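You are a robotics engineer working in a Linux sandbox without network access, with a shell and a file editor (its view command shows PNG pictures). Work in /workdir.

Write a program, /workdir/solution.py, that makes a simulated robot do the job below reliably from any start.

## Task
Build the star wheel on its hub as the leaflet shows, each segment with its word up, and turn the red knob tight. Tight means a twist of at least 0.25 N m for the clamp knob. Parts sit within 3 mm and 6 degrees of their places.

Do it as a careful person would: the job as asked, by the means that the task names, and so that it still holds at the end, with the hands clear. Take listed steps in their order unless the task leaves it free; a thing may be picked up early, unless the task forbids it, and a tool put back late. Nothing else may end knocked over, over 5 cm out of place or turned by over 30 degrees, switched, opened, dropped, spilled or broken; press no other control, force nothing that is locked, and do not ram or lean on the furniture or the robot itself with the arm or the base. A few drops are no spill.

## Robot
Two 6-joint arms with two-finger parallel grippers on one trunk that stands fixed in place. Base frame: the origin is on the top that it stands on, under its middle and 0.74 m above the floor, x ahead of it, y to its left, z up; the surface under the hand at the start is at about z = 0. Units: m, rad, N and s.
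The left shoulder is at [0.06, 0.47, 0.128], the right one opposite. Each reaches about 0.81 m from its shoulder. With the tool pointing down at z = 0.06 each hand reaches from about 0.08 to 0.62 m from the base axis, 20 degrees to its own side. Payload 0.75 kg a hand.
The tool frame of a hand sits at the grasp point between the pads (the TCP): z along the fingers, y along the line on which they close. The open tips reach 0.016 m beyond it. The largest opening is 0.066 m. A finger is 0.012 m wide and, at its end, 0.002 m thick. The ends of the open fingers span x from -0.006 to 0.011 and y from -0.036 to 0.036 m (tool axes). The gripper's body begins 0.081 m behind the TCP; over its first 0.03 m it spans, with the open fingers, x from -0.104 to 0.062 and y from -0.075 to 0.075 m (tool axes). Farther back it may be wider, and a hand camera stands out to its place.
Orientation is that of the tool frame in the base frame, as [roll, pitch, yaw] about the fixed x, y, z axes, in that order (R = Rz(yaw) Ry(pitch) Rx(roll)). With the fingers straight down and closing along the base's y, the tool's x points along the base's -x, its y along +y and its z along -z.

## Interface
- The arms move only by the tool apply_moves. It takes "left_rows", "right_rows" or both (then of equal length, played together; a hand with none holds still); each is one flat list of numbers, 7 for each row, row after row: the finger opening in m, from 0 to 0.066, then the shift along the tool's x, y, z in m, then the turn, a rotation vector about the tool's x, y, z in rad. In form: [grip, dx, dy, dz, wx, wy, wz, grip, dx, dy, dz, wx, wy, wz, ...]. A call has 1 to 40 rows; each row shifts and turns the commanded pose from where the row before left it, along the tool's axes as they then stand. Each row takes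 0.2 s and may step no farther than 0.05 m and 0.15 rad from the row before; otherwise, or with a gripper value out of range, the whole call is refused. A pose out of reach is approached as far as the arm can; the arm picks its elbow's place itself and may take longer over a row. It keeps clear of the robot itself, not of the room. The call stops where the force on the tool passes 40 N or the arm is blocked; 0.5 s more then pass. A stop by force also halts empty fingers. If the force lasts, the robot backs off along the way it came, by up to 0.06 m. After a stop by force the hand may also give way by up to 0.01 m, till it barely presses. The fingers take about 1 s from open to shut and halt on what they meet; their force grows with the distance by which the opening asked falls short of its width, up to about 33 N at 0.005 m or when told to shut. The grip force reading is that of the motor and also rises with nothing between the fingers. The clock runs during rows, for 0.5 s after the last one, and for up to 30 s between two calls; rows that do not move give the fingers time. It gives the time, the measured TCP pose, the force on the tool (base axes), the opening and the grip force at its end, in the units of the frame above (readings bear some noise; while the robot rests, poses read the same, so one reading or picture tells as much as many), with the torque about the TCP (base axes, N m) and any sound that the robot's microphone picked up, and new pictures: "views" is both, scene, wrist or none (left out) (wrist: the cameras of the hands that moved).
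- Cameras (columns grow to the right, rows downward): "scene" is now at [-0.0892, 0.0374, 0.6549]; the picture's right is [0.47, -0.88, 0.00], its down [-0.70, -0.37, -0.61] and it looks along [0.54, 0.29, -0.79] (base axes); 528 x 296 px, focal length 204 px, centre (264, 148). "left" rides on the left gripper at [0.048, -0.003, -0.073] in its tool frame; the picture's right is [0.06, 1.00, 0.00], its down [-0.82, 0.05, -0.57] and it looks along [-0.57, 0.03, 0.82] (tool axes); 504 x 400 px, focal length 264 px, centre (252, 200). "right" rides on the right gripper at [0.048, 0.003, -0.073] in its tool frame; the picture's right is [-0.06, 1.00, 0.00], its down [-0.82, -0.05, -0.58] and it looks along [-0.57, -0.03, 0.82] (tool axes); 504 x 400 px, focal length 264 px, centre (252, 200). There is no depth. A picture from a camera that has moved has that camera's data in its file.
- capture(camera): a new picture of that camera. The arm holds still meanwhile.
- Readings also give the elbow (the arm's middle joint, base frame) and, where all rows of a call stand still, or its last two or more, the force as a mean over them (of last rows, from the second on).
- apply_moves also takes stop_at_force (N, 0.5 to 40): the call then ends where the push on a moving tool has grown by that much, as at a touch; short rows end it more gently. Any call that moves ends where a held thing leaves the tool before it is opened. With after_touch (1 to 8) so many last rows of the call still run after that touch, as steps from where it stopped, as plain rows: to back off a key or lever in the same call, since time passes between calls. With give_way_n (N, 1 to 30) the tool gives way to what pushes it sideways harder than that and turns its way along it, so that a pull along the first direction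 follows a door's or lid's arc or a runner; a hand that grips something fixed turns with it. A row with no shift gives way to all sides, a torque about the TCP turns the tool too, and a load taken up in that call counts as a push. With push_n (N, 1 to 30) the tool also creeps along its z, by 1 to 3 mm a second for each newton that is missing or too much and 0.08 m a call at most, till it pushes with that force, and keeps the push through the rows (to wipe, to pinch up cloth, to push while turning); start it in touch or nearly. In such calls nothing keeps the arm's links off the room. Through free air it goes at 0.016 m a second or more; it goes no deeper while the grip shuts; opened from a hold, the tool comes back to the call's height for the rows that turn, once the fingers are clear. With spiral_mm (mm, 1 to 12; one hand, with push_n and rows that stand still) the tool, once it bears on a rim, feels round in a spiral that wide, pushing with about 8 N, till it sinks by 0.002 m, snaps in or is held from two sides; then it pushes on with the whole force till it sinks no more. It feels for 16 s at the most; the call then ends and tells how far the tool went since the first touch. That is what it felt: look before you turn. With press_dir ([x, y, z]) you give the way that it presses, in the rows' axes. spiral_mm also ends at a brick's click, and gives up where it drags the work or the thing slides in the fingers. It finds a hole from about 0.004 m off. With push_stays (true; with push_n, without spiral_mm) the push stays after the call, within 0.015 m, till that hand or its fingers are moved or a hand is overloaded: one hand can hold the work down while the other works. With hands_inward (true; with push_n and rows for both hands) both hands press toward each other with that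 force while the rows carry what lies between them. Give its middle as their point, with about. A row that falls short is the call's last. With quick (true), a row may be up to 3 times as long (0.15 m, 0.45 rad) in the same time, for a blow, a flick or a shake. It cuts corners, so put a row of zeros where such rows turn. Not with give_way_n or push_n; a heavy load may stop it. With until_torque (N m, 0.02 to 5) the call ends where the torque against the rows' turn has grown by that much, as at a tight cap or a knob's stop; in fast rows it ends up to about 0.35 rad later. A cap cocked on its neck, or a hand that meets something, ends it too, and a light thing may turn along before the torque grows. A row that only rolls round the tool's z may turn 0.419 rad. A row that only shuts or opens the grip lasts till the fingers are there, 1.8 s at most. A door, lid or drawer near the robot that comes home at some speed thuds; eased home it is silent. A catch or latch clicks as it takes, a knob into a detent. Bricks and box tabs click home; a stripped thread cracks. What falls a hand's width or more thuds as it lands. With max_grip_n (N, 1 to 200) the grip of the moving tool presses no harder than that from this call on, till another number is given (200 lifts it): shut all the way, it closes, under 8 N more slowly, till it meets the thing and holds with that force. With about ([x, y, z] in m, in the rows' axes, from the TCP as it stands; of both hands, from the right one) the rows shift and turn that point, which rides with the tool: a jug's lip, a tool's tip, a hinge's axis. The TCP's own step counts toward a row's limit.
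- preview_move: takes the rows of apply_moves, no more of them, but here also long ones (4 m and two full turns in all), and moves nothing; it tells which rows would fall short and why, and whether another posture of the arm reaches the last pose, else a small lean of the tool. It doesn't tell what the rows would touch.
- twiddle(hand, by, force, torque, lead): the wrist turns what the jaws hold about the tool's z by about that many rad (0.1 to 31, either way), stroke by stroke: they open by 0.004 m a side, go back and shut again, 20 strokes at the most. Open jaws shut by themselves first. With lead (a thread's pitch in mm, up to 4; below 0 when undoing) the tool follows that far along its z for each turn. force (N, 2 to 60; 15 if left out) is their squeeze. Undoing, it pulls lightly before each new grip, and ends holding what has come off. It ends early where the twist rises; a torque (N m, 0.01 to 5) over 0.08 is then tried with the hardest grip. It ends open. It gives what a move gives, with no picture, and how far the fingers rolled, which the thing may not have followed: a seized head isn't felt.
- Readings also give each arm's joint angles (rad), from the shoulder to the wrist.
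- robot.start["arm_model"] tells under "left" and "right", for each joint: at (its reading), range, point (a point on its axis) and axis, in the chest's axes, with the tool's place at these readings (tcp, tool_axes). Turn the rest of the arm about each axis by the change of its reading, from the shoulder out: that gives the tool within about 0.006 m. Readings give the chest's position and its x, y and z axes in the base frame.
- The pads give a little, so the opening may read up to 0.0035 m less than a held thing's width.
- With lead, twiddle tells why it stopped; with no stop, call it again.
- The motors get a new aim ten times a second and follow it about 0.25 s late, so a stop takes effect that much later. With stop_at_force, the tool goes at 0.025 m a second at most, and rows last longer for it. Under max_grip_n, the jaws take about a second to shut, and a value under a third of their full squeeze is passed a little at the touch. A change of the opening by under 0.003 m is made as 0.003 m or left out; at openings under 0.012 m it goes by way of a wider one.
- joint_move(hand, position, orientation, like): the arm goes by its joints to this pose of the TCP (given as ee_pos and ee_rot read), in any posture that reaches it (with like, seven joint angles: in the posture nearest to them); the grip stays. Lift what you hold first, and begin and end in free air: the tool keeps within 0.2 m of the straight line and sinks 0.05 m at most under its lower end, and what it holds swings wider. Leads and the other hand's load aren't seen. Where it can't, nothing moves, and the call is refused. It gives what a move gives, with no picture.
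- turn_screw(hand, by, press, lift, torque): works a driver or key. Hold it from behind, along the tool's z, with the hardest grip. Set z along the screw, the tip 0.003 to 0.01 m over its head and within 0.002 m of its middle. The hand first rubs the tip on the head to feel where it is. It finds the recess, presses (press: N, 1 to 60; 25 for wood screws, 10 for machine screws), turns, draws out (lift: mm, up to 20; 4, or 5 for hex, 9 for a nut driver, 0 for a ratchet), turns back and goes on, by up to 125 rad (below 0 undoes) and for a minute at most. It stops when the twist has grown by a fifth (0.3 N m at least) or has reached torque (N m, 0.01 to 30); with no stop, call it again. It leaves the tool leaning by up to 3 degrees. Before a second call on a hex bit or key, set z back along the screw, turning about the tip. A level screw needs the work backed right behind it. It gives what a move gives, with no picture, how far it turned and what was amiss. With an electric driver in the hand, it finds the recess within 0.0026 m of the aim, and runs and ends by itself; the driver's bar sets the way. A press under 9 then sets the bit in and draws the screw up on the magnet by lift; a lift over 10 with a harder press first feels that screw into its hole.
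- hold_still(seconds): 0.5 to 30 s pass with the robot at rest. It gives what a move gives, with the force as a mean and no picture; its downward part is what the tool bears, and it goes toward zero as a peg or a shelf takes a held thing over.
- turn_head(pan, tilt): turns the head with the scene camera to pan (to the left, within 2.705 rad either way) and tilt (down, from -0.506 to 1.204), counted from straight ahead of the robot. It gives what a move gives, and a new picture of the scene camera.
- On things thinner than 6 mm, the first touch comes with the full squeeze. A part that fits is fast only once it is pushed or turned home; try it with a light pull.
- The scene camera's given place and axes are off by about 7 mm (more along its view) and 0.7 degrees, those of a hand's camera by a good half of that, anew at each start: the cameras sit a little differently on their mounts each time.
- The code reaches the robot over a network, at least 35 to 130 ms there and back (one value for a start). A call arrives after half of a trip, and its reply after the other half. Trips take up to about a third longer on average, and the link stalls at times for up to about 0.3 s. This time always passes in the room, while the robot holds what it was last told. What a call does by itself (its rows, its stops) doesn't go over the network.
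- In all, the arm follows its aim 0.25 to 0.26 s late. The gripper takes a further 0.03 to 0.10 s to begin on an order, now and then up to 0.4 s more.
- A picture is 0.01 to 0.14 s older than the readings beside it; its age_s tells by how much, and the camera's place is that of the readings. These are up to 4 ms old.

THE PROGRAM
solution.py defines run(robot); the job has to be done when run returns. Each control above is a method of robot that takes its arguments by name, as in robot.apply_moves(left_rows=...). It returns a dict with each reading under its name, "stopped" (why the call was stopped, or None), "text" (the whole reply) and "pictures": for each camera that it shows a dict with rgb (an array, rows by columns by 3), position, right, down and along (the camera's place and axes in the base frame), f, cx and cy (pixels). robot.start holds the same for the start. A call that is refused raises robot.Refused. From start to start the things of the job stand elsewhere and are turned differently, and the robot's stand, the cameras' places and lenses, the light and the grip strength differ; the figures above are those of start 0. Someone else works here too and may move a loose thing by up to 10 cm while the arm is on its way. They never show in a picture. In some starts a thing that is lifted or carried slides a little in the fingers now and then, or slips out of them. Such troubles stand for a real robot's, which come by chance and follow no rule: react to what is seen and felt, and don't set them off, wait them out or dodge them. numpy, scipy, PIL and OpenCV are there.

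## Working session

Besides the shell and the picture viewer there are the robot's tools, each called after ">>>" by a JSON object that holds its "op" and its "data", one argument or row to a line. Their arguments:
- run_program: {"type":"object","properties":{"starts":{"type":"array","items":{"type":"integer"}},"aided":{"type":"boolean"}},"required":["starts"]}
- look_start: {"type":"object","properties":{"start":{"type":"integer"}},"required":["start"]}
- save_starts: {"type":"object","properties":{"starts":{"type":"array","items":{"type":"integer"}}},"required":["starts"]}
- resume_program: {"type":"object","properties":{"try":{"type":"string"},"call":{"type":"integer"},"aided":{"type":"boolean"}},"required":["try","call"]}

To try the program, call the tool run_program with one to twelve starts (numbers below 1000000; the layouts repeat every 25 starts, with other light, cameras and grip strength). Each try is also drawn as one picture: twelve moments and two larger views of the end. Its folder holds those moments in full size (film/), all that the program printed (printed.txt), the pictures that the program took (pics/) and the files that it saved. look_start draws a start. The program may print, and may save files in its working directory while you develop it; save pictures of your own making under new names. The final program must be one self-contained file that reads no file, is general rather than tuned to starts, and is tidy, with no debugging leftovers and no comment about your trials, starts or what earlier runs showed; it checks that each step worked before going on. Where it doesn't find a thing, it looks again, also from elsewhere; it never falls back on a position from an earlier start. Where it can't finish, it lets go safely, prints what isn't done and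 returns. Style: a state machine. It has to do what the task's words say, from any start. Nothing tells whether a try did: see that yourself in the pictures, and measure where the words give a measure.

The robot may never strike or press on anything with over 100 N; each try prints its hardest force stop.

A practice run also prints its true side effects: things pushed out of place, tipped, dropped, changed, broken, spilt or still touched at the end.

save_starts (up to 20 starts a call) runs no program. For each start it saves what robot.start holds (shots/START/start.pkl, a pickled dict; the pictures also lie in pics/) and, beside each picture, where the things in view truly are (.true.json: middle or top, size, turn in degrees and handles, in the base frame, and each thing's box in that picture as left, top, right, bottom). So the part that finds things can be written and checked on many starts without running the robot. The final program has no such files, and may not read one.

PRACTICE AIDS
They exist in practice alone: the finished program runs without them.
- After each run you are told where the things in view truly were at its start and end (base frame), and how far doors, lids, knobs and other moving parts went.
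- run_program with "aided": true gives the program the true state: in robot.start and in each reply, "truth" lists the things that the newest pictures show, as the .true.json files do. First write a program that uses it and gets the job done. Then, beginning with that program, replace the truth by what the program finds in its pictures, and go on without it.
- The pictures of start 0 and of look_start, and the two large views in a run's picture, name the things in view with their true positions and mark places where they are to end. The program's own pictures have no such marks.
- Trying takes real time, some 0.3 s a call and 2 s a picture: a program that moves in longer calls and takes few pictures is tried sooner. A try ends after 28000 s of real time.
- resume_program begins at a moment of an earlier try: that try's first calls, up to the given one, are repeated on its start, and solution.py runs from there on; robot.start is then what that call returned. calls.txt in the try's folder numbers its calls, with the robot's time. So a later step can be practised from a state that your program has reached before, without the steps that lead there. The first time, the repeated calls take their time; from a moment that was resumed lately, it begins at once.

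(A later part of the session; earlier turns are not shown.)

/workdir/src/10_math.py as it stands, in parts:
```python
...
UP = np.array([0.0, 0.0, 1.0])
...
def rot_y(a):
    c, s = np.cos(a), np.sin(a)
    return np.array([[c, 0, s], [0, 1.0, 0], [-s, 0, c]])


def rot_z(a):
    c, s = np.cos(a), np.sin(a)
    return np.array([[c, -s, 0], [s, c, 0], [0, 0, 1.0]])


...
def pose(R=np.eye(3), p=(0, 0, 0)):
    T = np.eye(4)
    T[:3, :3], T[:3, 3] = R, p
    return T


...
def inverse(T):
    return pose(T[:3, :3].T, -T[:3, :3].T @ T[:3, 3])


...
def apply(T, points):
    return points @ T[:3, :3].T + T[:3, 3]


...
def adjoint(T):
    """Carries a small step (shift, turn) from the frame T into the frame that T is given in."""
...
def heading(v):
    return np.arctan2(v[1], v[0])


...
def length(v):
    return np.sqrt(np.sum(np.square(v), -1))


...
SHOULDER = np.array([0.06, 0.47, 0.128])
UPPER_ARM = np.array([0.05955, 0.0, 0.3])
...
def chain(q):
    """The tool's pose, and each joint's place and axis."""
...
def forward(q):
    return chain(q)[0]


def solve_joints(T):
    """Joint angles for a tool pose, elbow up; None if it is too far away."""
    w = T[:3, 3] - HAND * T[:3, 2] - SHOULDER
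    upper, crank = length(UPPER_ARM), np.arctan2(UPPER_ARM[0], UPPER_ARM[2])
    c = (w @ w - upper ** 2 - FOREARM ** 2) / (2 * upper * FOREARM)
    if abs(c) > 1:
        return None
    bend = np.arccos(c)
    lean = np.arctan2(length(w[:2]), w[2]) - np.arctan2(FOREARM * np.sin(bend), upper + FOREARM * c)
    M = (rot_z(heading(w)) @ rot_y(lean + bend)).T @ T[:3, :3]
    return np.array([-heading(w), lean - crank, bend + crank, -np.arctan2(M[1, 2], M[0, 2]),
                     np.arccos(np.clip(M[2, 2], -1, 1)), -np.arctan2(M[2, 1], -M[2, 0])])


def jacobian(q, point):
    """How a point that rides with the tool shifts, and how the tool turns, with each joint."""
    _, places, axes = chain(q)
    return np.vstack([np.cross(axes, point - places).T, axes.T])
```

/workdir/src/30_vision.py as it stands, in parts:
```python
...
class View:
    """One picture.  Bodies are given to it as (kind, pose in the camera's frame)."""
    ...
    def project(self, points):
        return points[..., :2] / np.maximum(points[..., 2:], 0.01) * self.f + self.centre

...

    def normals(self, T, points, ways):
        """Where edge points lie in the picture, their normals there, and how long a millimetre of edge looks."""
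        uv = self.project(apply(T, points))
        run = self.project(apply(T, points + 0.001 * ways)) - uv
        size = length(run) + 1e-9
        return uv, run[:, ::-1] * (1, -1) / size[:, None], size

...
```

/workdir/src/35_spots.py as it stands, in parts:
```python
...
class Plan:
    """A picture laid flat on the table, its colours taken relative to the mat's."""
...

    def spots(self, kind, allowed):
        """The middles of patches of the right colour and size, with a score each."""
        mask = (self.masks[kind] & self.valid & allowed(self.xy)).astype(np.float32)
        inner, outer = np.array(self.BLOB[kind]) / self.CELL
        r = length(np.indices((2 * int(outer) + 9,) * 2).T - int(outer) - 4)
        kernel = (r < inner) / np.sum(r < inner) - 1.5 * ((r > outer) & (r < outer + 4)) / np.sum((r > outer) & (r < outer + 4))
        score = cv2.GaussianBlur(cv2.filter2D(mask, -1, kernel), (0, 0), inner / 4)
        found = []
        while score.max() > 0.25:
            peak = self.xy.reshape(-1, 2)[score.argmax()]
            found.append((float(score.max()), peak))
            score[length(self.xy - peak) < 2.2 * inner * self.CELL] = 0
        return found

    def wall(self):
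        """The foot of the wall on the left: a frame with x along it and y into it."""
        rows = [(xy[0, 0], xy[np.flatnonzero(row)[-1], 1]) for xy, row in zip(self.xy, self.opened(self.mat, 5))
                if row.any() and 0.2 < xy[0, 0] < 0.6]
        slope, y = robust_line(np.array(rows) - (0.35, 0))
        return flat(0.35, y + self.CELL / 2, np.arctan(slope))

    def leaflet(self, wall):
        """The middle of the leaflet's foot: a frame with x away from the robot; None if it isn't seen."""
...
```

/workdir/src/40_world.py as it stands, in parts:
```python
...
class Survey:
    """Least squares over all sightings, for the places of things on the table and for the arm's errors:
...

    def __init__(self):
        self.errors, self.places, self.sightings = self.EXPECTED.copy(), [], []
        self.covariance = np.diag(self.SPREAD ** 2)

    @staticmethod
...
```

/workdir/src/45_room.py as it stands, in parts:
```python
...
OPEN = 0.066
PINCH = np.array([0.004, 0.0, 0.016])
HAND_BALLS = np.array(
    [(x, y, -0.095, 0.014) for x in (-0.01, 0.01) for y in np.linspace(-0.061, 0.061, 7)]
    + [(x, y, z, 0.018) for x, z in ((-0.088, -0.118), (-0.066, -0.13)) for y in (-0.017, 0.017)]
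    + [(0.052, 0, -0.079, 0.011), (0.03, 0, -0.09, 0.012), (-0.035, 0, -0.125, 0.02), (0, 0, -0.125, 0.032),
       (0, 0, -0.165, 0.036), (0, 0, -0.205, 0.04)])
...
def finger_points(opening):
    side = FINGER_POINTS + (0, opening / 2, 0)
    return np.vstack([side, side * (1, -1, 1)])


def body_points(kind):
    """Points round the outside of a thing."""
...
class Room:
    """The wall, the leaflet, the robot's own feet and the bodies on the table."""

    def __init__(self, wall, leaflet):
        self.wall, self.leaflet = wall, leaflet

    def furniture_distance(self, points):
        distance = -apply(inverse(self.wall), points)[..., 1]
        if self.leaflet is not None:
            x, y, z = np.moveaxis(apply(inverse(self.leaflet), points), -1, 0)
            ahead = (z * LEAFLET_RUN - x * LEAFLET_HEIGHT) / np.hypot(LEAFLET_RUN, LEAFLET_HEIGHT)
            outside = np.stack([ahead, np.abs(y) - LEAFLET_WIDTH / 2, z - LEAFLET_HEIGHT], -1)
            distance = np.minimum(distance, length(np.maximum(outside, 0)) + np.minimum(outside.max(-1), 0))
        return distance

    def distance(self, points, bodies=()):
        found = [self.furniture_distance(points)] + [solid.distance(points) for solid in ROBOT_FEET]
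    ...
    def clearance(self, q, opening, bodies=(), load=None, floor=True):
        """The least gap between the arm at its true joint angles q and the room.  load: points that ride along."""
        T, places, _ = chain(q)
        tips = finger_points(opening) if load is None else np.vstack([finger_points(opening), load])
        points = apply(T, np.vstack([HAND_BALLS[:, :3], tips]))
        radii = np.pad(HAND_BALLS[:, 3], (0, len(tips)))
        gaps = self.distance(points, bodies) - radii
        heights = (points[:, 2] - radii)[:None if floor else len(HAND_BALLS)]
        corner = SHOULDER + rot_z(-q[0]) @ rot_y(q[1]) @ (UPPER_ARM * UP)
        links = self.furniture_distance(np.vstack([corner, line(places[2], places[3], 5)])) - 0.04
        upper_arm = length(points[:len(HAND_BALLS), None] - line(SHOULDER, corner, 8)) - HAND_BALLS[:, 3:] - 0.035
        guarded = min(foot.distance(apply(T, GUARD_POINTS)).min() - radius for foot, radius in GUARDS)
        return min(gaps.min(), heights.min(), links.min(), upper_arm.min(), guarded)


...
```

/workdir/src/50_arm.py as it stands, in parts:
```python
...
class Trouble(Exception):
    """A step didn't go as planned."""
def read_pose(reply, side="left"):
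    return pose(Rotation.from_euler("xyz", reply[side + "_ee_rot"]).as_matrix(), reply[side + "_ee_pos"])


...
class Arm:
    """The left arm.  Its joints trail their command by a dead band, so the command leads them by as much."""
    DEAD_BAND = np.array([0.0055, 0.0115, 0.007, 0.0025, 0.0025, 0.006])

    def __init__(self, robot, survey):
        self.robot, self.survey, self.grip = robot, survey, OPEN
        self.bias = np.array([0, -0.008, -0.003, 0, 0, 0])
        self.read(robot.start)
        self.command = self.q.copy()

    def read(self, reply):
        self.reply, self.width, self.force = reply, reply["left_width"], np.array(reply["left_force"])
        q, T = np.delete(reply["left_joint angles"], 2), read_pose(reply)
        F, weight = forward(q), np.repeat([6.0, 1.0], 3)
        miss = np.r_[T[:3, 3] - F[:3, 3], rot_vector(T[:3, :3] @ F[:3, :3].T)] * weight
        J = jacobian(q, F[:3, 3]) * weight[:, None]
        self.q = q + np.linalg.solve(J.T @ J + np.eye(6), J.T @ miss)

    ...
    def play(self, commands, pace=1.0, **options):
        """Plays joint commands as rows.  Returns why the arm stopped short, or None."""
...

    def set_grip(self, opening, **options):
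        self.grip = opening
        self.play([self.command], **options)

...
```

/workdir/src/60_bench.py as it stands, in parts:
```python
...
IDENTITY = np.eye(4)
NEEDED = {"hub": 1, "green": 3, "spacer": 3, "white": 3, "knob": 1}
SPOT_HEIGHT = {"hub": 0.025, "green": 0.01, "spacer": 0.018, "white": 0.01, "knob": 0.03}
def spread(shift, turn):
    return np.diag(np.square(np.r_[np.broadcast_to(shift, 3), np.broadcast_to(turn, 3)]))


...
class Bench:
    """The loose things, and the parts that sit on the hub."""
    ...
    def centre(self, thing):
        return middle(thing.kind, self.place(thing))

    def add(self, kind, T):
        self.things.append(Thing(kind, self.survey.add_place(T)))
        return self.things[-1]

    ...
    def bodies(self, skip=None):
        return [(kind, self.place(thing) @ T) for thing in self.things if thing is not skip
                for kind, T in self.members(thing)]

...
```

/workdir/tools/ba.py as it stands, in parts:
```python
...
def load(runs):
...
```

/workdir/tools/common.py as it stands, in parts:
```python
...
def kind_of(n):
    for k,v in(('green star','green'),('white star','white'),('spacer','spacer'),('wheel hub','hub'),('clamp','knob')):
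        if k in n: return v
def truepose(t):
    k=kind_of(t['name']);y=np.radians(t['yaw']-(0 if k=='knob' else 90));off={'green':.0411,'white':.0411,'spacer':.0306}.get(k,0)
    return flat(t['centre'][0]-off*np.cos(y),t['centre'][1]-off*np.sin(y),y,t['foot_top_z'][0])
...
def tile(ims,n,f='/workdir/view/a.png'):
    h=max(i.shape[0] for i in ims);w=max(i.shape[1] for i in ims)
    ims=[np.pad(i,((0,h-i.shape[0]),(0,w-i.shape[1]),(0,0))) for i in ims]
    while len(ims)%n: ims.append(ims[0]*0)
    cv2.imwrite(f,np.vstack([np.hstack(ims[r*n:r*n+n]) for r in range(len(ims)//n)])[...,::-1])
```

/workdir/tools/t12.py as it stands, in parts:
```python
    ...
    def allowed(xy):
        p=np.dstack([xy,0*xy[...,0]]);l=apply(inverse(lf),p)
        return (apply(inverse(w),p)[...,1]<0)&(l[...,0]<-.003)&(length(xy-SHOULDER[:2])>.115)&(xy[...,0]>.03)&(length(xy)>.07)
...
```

>>> {"op": "resume_program", "data": {
  "try": "016_start16",
  "call": 496,
  "aided": true
}}

```text
start 16: the program ran to its end; ended at 728 s after 34 calls; force stops 0; side effects: sw knob is still touched; picture: runs/017_start16/film.png
truly, at the start (base frame, m): star wheel hub middle [0.315, 0.173, 0.046], turned -72.0 degrees; green star segment middle [0.225, 0.426, 0.007], turned 129.0 degrees; spacer block middle [0.509, 0.195, 0.014], turned -112.0 degrees; white star segment middle [0.261, 0.009, 0.006], turned -140.0 degrees; green star segment middle [0.371, 0.396, 0.007], turned -103.0 degrees; spacer block middle [0.424, 0.284, 0.014], turned 13.0 degrees; white star segment middle [0.392, 0.015, 0.006], turned -93.0 degrees; green star segment middle [0.489, 0.401, 0.007], turned -115.0 degrees; spacer block middle [0.195, 0.299, 0.014], turned 5.0 degrees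; white star segment middle [0.507, 0.071, 0.006], turned -87.0 degrees; clamp knob middle [0.174, 0.148, 0.018], turned 6.0 degrees; solenoid coil middle [0.396, -0.268, 0.015], turned -90.0 degrees; valve island leaflet middle [0.666, -0.452, 0.133], turned -90.0 degrees; blue valve middle [0.292, -0.268, 0.013], turned -90.0 degrees; fittings block middle [0.432, -0.698, 0.01], turned -90.0 degrees; pressure gauge middle [0.46, -0.733, 0.039], turned -90.0 degrees
truly, at the end (base frame, m): star wheel hub middle [0.312, 0.172, 0.046], turned -85.0 degrees; green star segment middle [0.271, 0.169, 0.029], turned -85.0 degrees; white star segment middle [0.329, 0.209, 0.07], turned 154.0 degrees; white star segment middle [0.271, 0.169, 0.07], turned -85.0 degrees; green star segment middle [0.335, 0.138, 0.029], turned 34.0 degrees; white star segment middle [0.335, 0.138, 0.07], turned 35.0 degrees; clamp knob middle [0.312, 0.172, 0.094], turned -115.0 degrees; solenoid coil middle [0.396, -0.268, 0.015], turned -90.0 degrees; valve island leaflet middle [0.666, -0.452, 0.133], turned -90.0 degrees; blue valve middle [0.292, -0.268, 0.013], turned -90.0 degrees; fittings block middle [0.432, -0.698, 0.01], turned -90.0 degrees; pressure gauge middle [0.46, -0.733, 0.039], turned -90.0 degrees; solenoid coil middle [0.396, -0.208, 0.015], turned -90.0 degrees; green valve middle [0.292, -0.148, 0.013], turned -90.0 degrees; solenoid coil middle [0.396, -0.148, 0.015], turned -90.0 degrees; red valve middle [0.292, -0.208, 0.013], turned -90.0 degrees
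79 lag 0.021 [-0.35, -0.17, 0.52] [-1.0, 0.8, 23.5] 0.037 [('hub', [0.319, 0.176, 0.046], -84.0, 0), ('knob', [0.319, 0.176, 0.094], -113.0, 0)] []
1.040 1.016 lag 0.024 [-0.29, -0.09, 0.6] [-0.9, 0.4, 25.8] 0.037 [('hub', [0.319, 0.176, 0.046], -85.0, 0), ('knob', [0.319, 0.176, 0.094], -115.0, 0)] []
1.080 1.058 lag 0.022 [-0.17, -0.12, 0.59] [-0.8, 0.6, 26.5] 0.037 [('hub', [0.319, 0.176, 0.046], -88.0, 0), ('knob', [0.319, 0.176, 0.094], -117.0, 0)] []
1.120 1.094 lag 0.026 [-0.19, -0.07, 0.61] [0.0, 0.7, 25.4] 0.037 [('hub', [0.319, 0.176, 0.046], -90.0, 0), ('knob', [0.319, 0.176, 0.094], -119.0, 0)] []
1.160 1.140 lag 0.020 [-0.22, -0.12, 0.57] [0.1, -0.1, 25.0] 0.037 [('hub', [0.319, 0.176, 0.046], -92.0, 0), ('knob', [0.319, 0.176, 0.094], -122.0, 0)] []
1.200 1.165 lag 0.035 [-0.27, 0.27, 0.58] [1.5, -0.4, 25.9] 0.037 [('hub', [0.319, 0.176, 0.046], -93.0, 0), ('knob', [0.319, 0.176, 0.094], -123.0, 0)] []
1.240 1.219 lag 0.021 [-0.09, 0.02, 0.61] [1.2, -1.6, 25.3] 0.037 [('hub', [0.319, 0.176, 0.046], -96.0, 0), ('knob', [0.319, 0.176, 0.094], -126.0, 0)] []
1.280 1.255 lag 0.025 [-0.06, 0.02, 0.6] [1.2, -1.2, 26.8] 0.037 [('hub', [0.319, 0.176, 0.046], -98.0, 0), ('knob', [0.319, 0.176, 0.094], -129.0, 0)] []
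1.240 1.254 lag -0.014 [-0.52, 0.13, -0.23] [2.1, 0.5, 23.3] 0.037 [('hub', [0.319, 0.176, 0.046], -98.0, 0), ('knob', [0.319, 0.176, 0.094], -129.0, 0)] []
1.200 1.222 lag -0.022 [-1.0, 0.5, -0.36] [1.9, 2.0, 27.4] 0.037 [('hub', [0.318, 0.176, 0.046], -97.0, 0), ('knob', [0.318, 0.176, 0.094], -127.0, 0)] []
1.160 1.178 lag -0.018 [-1.01, 0.57, -0.41] [2.0, 1.2, 27.1] 0.037 [('hub', [0.317, 0.175, 0.046], -95.0, 0), ('knob', [0.317, 0.175, 0.094], -125.0, 0)] []
1.120 1.134 lag -0.014 [-0.78, -0.26, -0.34] [-1.4, 2.0, 23.7] 0.037 [('hub', [0.315, 0.175, 0.046], -92.0, 0), ('knob', [0.315, 0.174, 0.094], -122.0, 0)] []
1.080 1.101 lag -0.021 [-0.73, -0.19, -0.3] [-2.7, 2.6, 26.1] 0.037 [('hub', [0.314, 0.174, 0.046], -91.0, 0), ('knob', [0.314, 0.174, 0.094], -121.0, 0)] []
1.040 1.052 lag -0.012 [-0.75, 0.05, -0.38] [-1.6, 1.0, 28.5] 0.037 [('hub', [0.313, 0.173, 0.046], -88.0, 0), ('knob', [0.313, 0.173, 0.094], -118.0, 0)] []
1.000 1.016 lag -0.016 [-0.74, -0.01, -0.43] [-3.7, 1.6, 27.3] 0.037 [('hub', [0.312, 0.172, 0.046], -87.0, 0), ('knob', [0.312, 0.172, 0.094], -116.0, 0)] []
0.960 0.987 lag -0.027 [-0.5, 0.0, -0.62] [-2.1, 1.2, 26.3] 0.037 [('hub', [0.312, 0.172, 0.046], -85.0, 0), ('knob', [0.312, 0.172, 0.094], -115.0, 0)] []
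```

```bash
cd /workdir && cat runs/017*/printed.txt | cut -c1-250
```

```text
0.100 0.093 lag 0.007 [0.0, -0.02, 0.06] [-1.4, 0.7, 26.6] 0.0371 [('hub', [0.316, 0.174, 0.046], -72.0, 0), ('knob', [0.316, 0.174, 0.094], -63.0, 0)] []
0.200 0.192 lag 0.008 [0.04, -0.04, 0.05] [-0.5, 1.1, 26.4] 0.0371 [('hub', [0.316, 0.174, 0.046], -72.0, 0), ('knob', [0.316, 0.174, 0.094], -69.0, 0)] []
0.300 0.289 lag 0.011 [0.04, 0.0, 0.04] [-0.7, 1.3, 25.9] 0.037 [('hub', [0.316, 0.174, 0.046], -72.0, 0), ('knob', [0.316, 0.174, 0.094], -74.0, 0)] []
0.400 0.397 lag 0.003 [0.16, 0.11, 0.13] [-0.1, 0.6, 29.6] 0.037 [('hub', [0.316, 0.174, 0.046], -72.0, 0), ('knob', [0.316, 0.174, 0.094], -80.0, 0)] []
0.440 0.431 lag 0.009 [-0.09, -0.04, 0.15] [-1.6, 0.5, 25.8] 0.037 [('hub', [0.316, 0.174, 0.046], -72.0, 0), ('knob', [0.316, 0.174, 0.094], -82.0, 0)] []
0.480 0.471 lag 0.009 [-0.06, -0.08, 0.21] [-1.3, 0.2, 25.5] 0.037 [('hub', [0.316, 0.174, 0.046], -72.0, 0), ('knob', [0.316, 0.174, 0.094], -85.0, 0)] []
0.520 0.507 lag 0.013 [-0.07, -0.06, 0.23] [-0.6, -0.1, 24.4] 0.037 [('hub', [0.316, 0.174, 0.046], -72.0, 0), ('knob', [0.316, 0.174, 0.094], -87.0, 0)] []
0.560 0.546 lag 0.014 [-0.08, -0.08, 0.28] [-1.6, 1.1, 24.7] 0.037 [('hub', [0.316, 0.174, 0.046], -72.0, 0), ('knob', [0.316, 0.174, 0.094], -89.0, 0)] []
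0.600 0.584 lag 0.016 [0.11, 0.01, 0.34] [-0.7, 0.6, 24.0] 0.037 [('hub', [0.316, 0.174, 0.046], -72.0, 0), ('knob', [0.316, 0.174, 0.094], -91.0, 0)] []
0.640 0.623 lag 0.017 [0.02, -0.07, 0.4] [-0.4, -1.2, 26.3] 0.037 [('hub', [0.316, 0.174, 0.046], -72.0, 0), ('knob', [0.316, 0.174, 0.094], -93.0, 0)] []
0.680 0.658 lag 0.022 [-0.09, -0.09, 0.44] [-0.6, -0.4, 25.6] 0.037 [('hub', [0.316, 0.174, 0.046], -72.0, 0), ('knob', [0.316, 0.174, 0.094], -95.0, 0)] []
0.720 0.696 lag 0.024 [-0.21, -0.23, 0.49] [-1.3, 1.0, 25.2] 0.037 [('hub', [0.316, 0.174, 0.046], -73.0, 0), ('knob', [0.316, 0.174, 0.094], -97.0, 0)] []
0.760 0.736 lag 0.024 [-0.16, -0.2, 0.56] [-0.4, -0.1, 25.2] 0.037 [('hub', [0.316, 0.174, 0.046], -73.0, 0), ('knob', [0.316, 0.174, 0.094], -100.0, 0)] []
0.800 0.773 lag 0.027 [-0.33, -0.03, 0.61] [-1.3, -0.7, 26.0] 0.037 [('hub', [0.316, 0.174, 0.046], -74.0, 0), ('knob', [0.316, 0.174, 0.094], -102.0, 0)] []
0.840 0.822 lag 0.018 [-0.25, -0.2, 0.54] [-0.1, -0.9, 26.2] 0.037 [('hub', [0.317, 0.175, 0.046], -76.0, 0), ('knob', [0.317, 0.175, 0.094], -104.0, 0)] []
0.880 0.857 lag 0.023 [-0.42, -0.22, 0.53] [-1.4, 1.9, 24.3] 0.037 [('hub', [0.318, 0.175, 0.046], -77.0, 0), ('knob', [0.318, 0.175, 0.094], -106.0, 0)] []
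0.920 0.888 lag 0.032 [-0.36, 0.05, 0.61] [0.7, -0.8, 25.4] 0.037 [('hub', [0.318, 0.175, 0.046], -79.0, 0), ('knob', [0.318, 0.175, 0.094], -108.0, 0)] []
0.960 0.940 lag 0.020 [-0.29, -0.16, 0.54] [-0.1, 1.4, 24.8] 0.037 [('hub', [0.318, 0.176, 0.046], -82.0, 0), ('knob', [0.318, 0.176, 0.094], -111.0, 0)] []
1.000 0.979 lag 0.021 [-0.35, -0.17, 0.52] [-1.0, 0.8, 23.5] 0.037 [('hub', [0.319, 0.176, 0.046], -84.0, 0), ('knob', [0.319, 0.176, 0.094], -113.0, 0)] []
1.040 1.016 lag 0.024 [-0.29, -0.09, 0.6] [-0.9, 0.4, 25.8] 0.037 [('hub', [0.319, 0.176, 0.046], -85.0, 0), ('knob', [0.319, 0.176, 0.094], -115.0, 0)] []
1.080 1.058 lag 0.022 [-0.17, -0.12, 0.59] [-0.8, 0.6, 26.5] 0.037 [('hub', [0.319, 0.176, 0.046], -88.0, 0), ('knob', [0.319, 0.176, 0.094], -117.0, 0)] []
1.120 1.094 lag 0.026 [-0.19, -0.07, 0.61] [0.0, 0.7, 25.4] 0.037 [('hub', [0.319, 0.176, 0.046], -90.0, 0), ('knob', [0.319, 0.176, 0.094], -119.0, 0)] []
1.160 1.140 lag 0.020 [-0.22, -0.12, 0.57] [0.1, -0.1, 25.0] 0.037 [('hub', [0.319, 0.176, 0.046], -92.0, 0), ('knob', [0.319, 0.176, 0.094], -122.0, 0)] []
1.200 1.165 lag 0.035 [-0.27, 0.27, 0.58] [1.5, -0.4, 25.9] 0.037 [('hub', [0.319, 0.176, 0.046], -93.0, 0), ('knob', [0.319, 0.176, 0.094], -123.0, 0)] []
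1.240 1.219 lag 0.021 [-0.09, 0.02, 0.61] [1.2, -1.6, 25.3] 0.037 [('hub', [0.319, 0.176, 0.046], -96.0, 0), ('knob', [0.319, 0.176, 0.094], -126.0, 0)] []
1.280 1.255 lag 0.025 [-0.06, 0.02, 0.6] [1.2, -1.2, 26.8] 0.037 [('hub', [0.319, 0.176, 0.046], -98.0, 0), ('knob', [0.319, 0.176, 0.094], -129.0, 0)] []
1.240 1.254 lag -0.014 [-0.52, 0.13, -0.23] [2.1, 0.5, 23.3] 0.037 [('hub', [0.319, 0.176, 0.046], -98.0, 0), ('knob', [0.319, 0.176, 0.094], -129.0, 0)] []
1.200 1.222 lag -0.022 [-1.0, 0.5, -0.36] [1.9, 2.0, 27.4] 0.037 [('hub', [0.318, 0.176, 0.046], -97.0, 0), ('knob', [0.318, 0.176, 0.094], -127.0, 0)] []
1.160 1.178 lag -0.018 [-1.01, 0.57, -0.41] [2.0, 1.2, 27.1] 0.037 [('hub', [0.317, 0.175, 0.046], -95.0, 0), ('knob', [0.317, 0.175, 0.094], -125.0, 0)] []
1.120 1.134 lag -0.014 [-0.78, -0.26, -0.34] [-1.4, 2.0, 23.7] 0.037 [('hub', [0.315, 0.175, 0.046], -92.0, 0), ('knob', [0.315, 0.174, 0.094], -122.0, 0)] []
1.080 1.101 lag -0.021 [-0.73, -0.19, -0.3] [-2.7, 2.6, 26.1] 0.037 [('hub', [0.314, 0.174, 0.046], -91.0, 0), ('knob', [0.314, 0.174, 0.094], -121.0, 0)] []
1.040 1.052 lag -0.012 [-0.75, 0.05, -0.38] [-1.6, 1.0, 28.5] 0.037 [('hub', [0.313, 0.173, 0.046], -88.0, 0), ('knob', [0.313, 0.173, 0.094], -118.0, 0)] []
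1.000 1.016 lag -0.016 [-0.74, -0.01, -0.43] [-3.7, 1.6, 27.3] 0.037 [('hub', [0.312, 0.172, 0.046], -87.0, 0), ('knob', [0.312, 0.172, 0.094], -116.0, 0)] []
0.960 0.987 lag -0.027 [-0.5, 0.0, -0.62] [-2.1, 1.2, 26.3] 0.037 [('hub', [0.312, 0.172, 0.046], -85.0, 0), ('knob', [0.312, 0.172, 0.094], -115.0, 0)] []
```

```bash
cd /workdir && cp -r src src_v0 && python3 - <<'EOF'
import re
def sub(f,a,b,n=1):
    s=open(f).read();assert a in s,(f,a);open(f,'w').write(s.replace(a,b,n))

# ---- room
sub('src/45_room.py','''    def __init__(self, wall, leaflet):
        self.wall, self.leaflet = wall, leaflet
''','''    def __init__(self):
        self.wall = self.leaflet = None
        self.doubt, self.guard = 0.02, 0.0
''')
sub('src/45_room.py','''        return distance

    def distance''','''        return distance - self.doubt

    def distance''')
sub('src/45_room.py','''        corner = SHOULDER + rot_z(-q[0]) @ rot_y(q[1]) @ (UPPER_ARM * UP)
''','''        corner = arm_corner(q)
''')
sub('src/45_room.py','upper_arm.min(), guarded)','upper_arm.min(), guarded - self.guard)')
sub('src/10_math.py','''def solve_joints(T):''','''def arm_corner(q):
    """The bend of the upper arm."""
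    return SHOULDER + rot_z(-q[0]) @ rot_y(q[1]) @ (UPPER_ARM * UP)


def solve_joints(T):''')

# ---- arm
sub('src/50_arm.py','''0.0025, 0.0025, 0.006])
''','''0.0025, 0.0025, 0.006])
    STIFFNESS = np.array([92.0, 200.0, 225.0, 50.0, 83.0, 22.0])
''')
sub('src/50_arm.py','''    def set_grip(self''','''    def press(self, force):
        """Bears straight down on what the fingers touch, by leading each joint as its stiffness asks."""
        per_newton = -jacobian(self.q, apply(forward(self.q), PINCH))[2] / self.STIFFNESS
        command, lacking = self.q + self.bias, 0.8 * force
        for _ in range(4):
            command = command + per_newton * lacking
            if self.play([(self.command + command) / 2, command]):
                raise Trouble("pressing down was stopped")
            lacking = np.clip(force - self.force[2], -8, 8)
            if abs(lacking) < 3.5:
                break

    def relax(self):
        self.play([self.q + self.bias])

    def roll(self, angle, **options):
        """Turns the hand about its own axis, clockwise as seen from behind."""
        return self.play([self.command - np.eye(6)[5] * angle], **options)

    def twist(self):
        """The torque that resists a clockwise roll, as a mean of a few readings."""
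        torques = []
        for _ in range(3):
            torques.append(-read_pose(self.reply)[:3, 2] @ self.reply["left_ft_torque"])
            self.play([self.command])
        return np.mean(torques)

    def set_grip(self''')
sub('src/50_arm.py','''        self.read(robot.start)
''','''        self.read(robot.start)
''')

# ---- view masks
sub('src/30_vision.py','''    def normals(self''','''    def cover(self, points, border):
        """Marks the hull of some world points, and so many pixels round it, as hidden."""
        seen = apply(inverse(self.camera), points)
        if np.any(seen[:, 2] > 0.05):
            hull = [cv2.convexHull(np.round(self.project(seen[seen[:, 2] > 0.05])).astype(np.int32))]
            cv2.fillPoly(self.free, hull, 0)
            cv2.polylines(self.free, hull, True, 0, 2 * border + 1)

    def normals(self''')
EOF
cat > src/65_scene.py <<'EOF'


# ---------------------------------------------------------------- the scene camera

class Scene:
    """The head's camera: it shows the furniture, and roughly where things are."""
    CUBE = np.array(list(itertools.product((-1, 1), repeat=3)))

    def __init__(self, arm, bench, room):
        self.arm, self.bench, self.room, self.fix = arm, bench, room, IDENTITY

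    def look(self):
        view = View(self.arm.robot.capture(camera="scene")["pictures"]["scene"])
        view.camera = self.fix @ view.camera
        right = np.delete(self.arm.reply["right_joint angles"], 2)
        for q, shift in ((self.arm.q, 0.0), (right, SHOULDER * (0, -2, 0))):
            T, places, _ = chain(q)
            links = [(SHOULDER * (1, 1, 0.3), SHOULDER, 0.05), (SHOULDER, arm_corner(q), 0.025), (arm_corner(q), places[2], 0.035),
                     (places[2], places[3], 0.035)]
            for a, b, radius in links:
                view.cover(np.vstack([a + radius * self.CUBE, b + radius * self.CUBE]) + shift, 2)
            view.cover(apply(T, np.vstack([HAND_BALLS[:, :3], finger_points(OPEN)])) + shift, 12)
        return view

    def find_furniture(self, view):
        plan = Plan(view, 0.0)
        self.room.wall = plan.wall()
        self.room.leaflet = plan.leaflet(self.room.wall)

    def align(self, view):
        """Corrects the camera's given pose by the things that the hand has measured."""
        guess = inverse(view.camera)
        about_camera, about_waist = adjoint(view.camera), adjoint(pose(p=SHOULDER))[:, 5]
        doubt = about_camera @ spread(0.008, 0.012) @ about_camera.T + 0.025 ** 2 * np.outer(about_waist, about_waist)
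        fit = view.fit(self.bench.bodies(), guess, doubt, reach=7)
        if fit.share > 0.6:
            self.fix, view.camera = inverse(fit.T) @ guess @ self.fix, inverse(fit.T)
            self.find_furniture(view)
            self.room.doubt = 0.006

    def check(self):
        """Marks the things at whose places the bare mat shows."""
        plan = Plan(self.look(), 0.008)
        for thing in self.bench.things:
            cells = length(plan.xy - self.bench.centre(thing)[:2]) < 0.012
            if cells.any() and plan.mat[cells].mean() > 0.8:
                thing.measured = False

    def on_table(self, xy):
        points = np.dstack([xy, np.zeros(xy.shape[:2])])
        ahead = self.room.leaflet is None or apply(inverse(self.room.leaflet), points)[..., 0] < -0.003
        return ahead & (apply(inverse(self.room.wall), points)[..., 1] < 0) & (xy[..., 0] > -0.02) \
            & (length(xy - SHOULDER[:2]) > 0.115) & (length(xy) > 0.07)

    def spots(self, view, kinds):
        """Places where a picture shows an unknown thing of one of these kinds, the likeliest first."""
        for kind, T in self.bench.bodies():
            view.cover(apply(T, body_points(kind)), 2)
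        found = []
        for kind in kinds:
            colours = {kind} | {part for part, _ in self.bench.seated if kind == "hub"}
            for score, xy in Plan(view, SPOT_HEIGHT[kind]).spots(kind, colours, self.on_table):
                found.append((score - 2.5 * max(length(xy - SHOULDER[:2]) - 0.5, 0) - 0.5 * (xy[1] < -0.1), kind, xy))
        return [(kind, xy) for _, kind, xy in sorted(found, key=lambda spot: -spot[0])]
EOF
python3 - <<'EOF'
def sub(f,a,b,n=1):
    s=open(f).read();assert a in s,(f,a);open(f,'w').write(s.replace(a,b,n))
sub('/workdir/src/35_spots.py','''    def spots(self, kind, allowed):
        """The middles of patches of the right colour and size, with a score each."""
        mask = (self.masks[kind] & self.valid & allowed(self.xy)).astype(np.float32)
''','''    def spots(self, kind, colours, allowed):
        """The middles of patches that have a kind's size and the colours of some kinds, with a score each."""
        mask = (np.any([self.masks[colour] for colour in colours], 0) & self.valid & allowed(self.xy)).astype(np.float32)
''')
EOF
cat > tools/t18.py <<'EOF'
from common import *
class R:
    def __init__(s,st): s.start=st
    def capture(s,camera): return s.start
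ims=[]
for i in range(30):
    s=pickle.load(open(f'shots/{i}/start.pkl','rb'));t=[x for x in json.load(open(f'shots/{i}/pics/000_scene.true.json'))['things'] if kind_of(x['name'])]
    S=Survey();a=Arm(R(s),S);B=Bench(S);room=Room();sc=Scene(a,B,room);v=sc.look();sc.find_furniture(v);w0=room.wall[1,3];l0=room.leaflet[:2,3]
    o=v.rgb.copy();o[v.free==0]*=np.array([1,.5,1]);ims.append(o.astype(np.uint8))
    sp=sc.spots(v,NEEDED);line_=''
    for k in NEEDED:
        tr=[np.array(x['centre'][:2]) for x in t if kind_of(x['name'])==k]
        r=''.join('+' if min([length(p-c) for c in tr]+[1])<.03 else '-' for kk,p in sp if kk==k)
        if not r.startswith('+'*NEEDED[k]): line_+=f' {k}:{r}'
    for x in t: B.add(kind_of(x['name']),truepose(x)).measured=True
    v=sc.look();sc.align(v);sc.check()
    print(i,line_,'|',w0.round(3),room.wall[1,3].round(3),heading(room.wall[:,0]).round(3),l0.round(3),room.leaflet[:2,3].round(3),room.doubt,[t.kind for t in B.things if not t.measured])
tile([ims[i] for i in(0,1,2,4,9,15,13,20,24)],3)
EOF
python3 tools/t18.py
```

```text
0  | 0.601 0.607 0.011 [0.594 0.227] [0.594 0.227] 0.006 []
1  | 0.588 0.597 -0.001 [0.585 0.26 ] [0.586 0.269] 0.006 []
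2  | 0.584 0.594 -0.003 [0.489 0.29 ] [0.489 0.293] 0.006 []
3  | 0.609 0.597 0.003 [0.606 0.242] [0.585 0.245] 0.006 []
4  | 0.601 0.598 0.001 [0.589 0.251] [0.589 0.248] 0.006 []
5  | 0.584 0.593 -0.017 [0.571 0.203] [0.581 0.206] 0.006 []
6  | 0.595 0.595 0.004 [0.562 0.239] [0.575 0.236] 0.006 []
7  | 0.59 0.595 -0.001 [0.586 0.149] [0.589 0.152] 0.006 []
8  | 0.598 0.597 -0.002 [0.565 0.245] [0.566 0.245] 0.006 []
9  | 0.588 0.594 0.001 [0.588 0.374] [0.586 0.374] 0.006 []
10  | 0.6 0.596 -0.002 [0.583 0.221] [0.589 0.221] 0.006 []
11  | 0.604 0.596 -0.006 [0.567 0.236] [0.585 0.233] 0.006 []
12  | 0.604 0.596 -0.005 [0.589 0.254] [0.587 0.245] 0.006 []
13  | 0.64 0.646 0.005 [0.568 0.32 ] [0.578 0.317] 0.006 []
14  green:++- | 0.606 0.595 0.014 [0.599 0.215] [0.591 0.215] 0.006 []
15  | 0.592 0.597 0.002 [0.58  0.347] [0.58  0.347] 0.006 []
16  | 0.583 0.597 0.002 [0.583 0.2  ] [0.579 0.206] 0.006 []
17  | 0.604 0.598 0.004 [0.579 0.173] [0.589 0.164] 0.006 []
18  | 0.59 0.598 0.002 [0.57  0.323] [0.58  0.329] 0.006 []
19  | 0.601 0.594 -0.001 [0.567 0.212] [0.558 0.206] 0.006 []
20  | 0.582 0.597 -0.003 [0.57  0.218] [0.58  0.224] 0.006 []
21  | 0.597 0.597 0.001 [0.557 0.248] [0.565 0.254] 0.006 []
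22  | 0.58 0.595 -0.003 [0.581 0.122] [0.582 0.128] 0.006 []
23  | 0.591 0.594 0.0 [0.599 0.194] [0.592 0.194] 0.006 []
24  white:++-+- | 0.604 0.597 0.003 [0.57  0.308] [0.584 0.305] 0.006 []
25  | 0.605 0.597 0.004 [0.576 0.23 ] [0.572 0.23 ] 0.006 []
26  | 0.586 0.596 0.002 [0.595 0.263] [0.586 0.269] 0.006 []
27  | 0.586 0.596 0.001 [0.476 0.293] [0.489 0.293] 0.006 []
28  | 0.597 0.598 0.0 [0.582 0.242] [0.583 0.242] 0.006 []
29  | 0.597 0.597 0.0 [0.567 0.251] [0.588 0.248] 0.006 []
```

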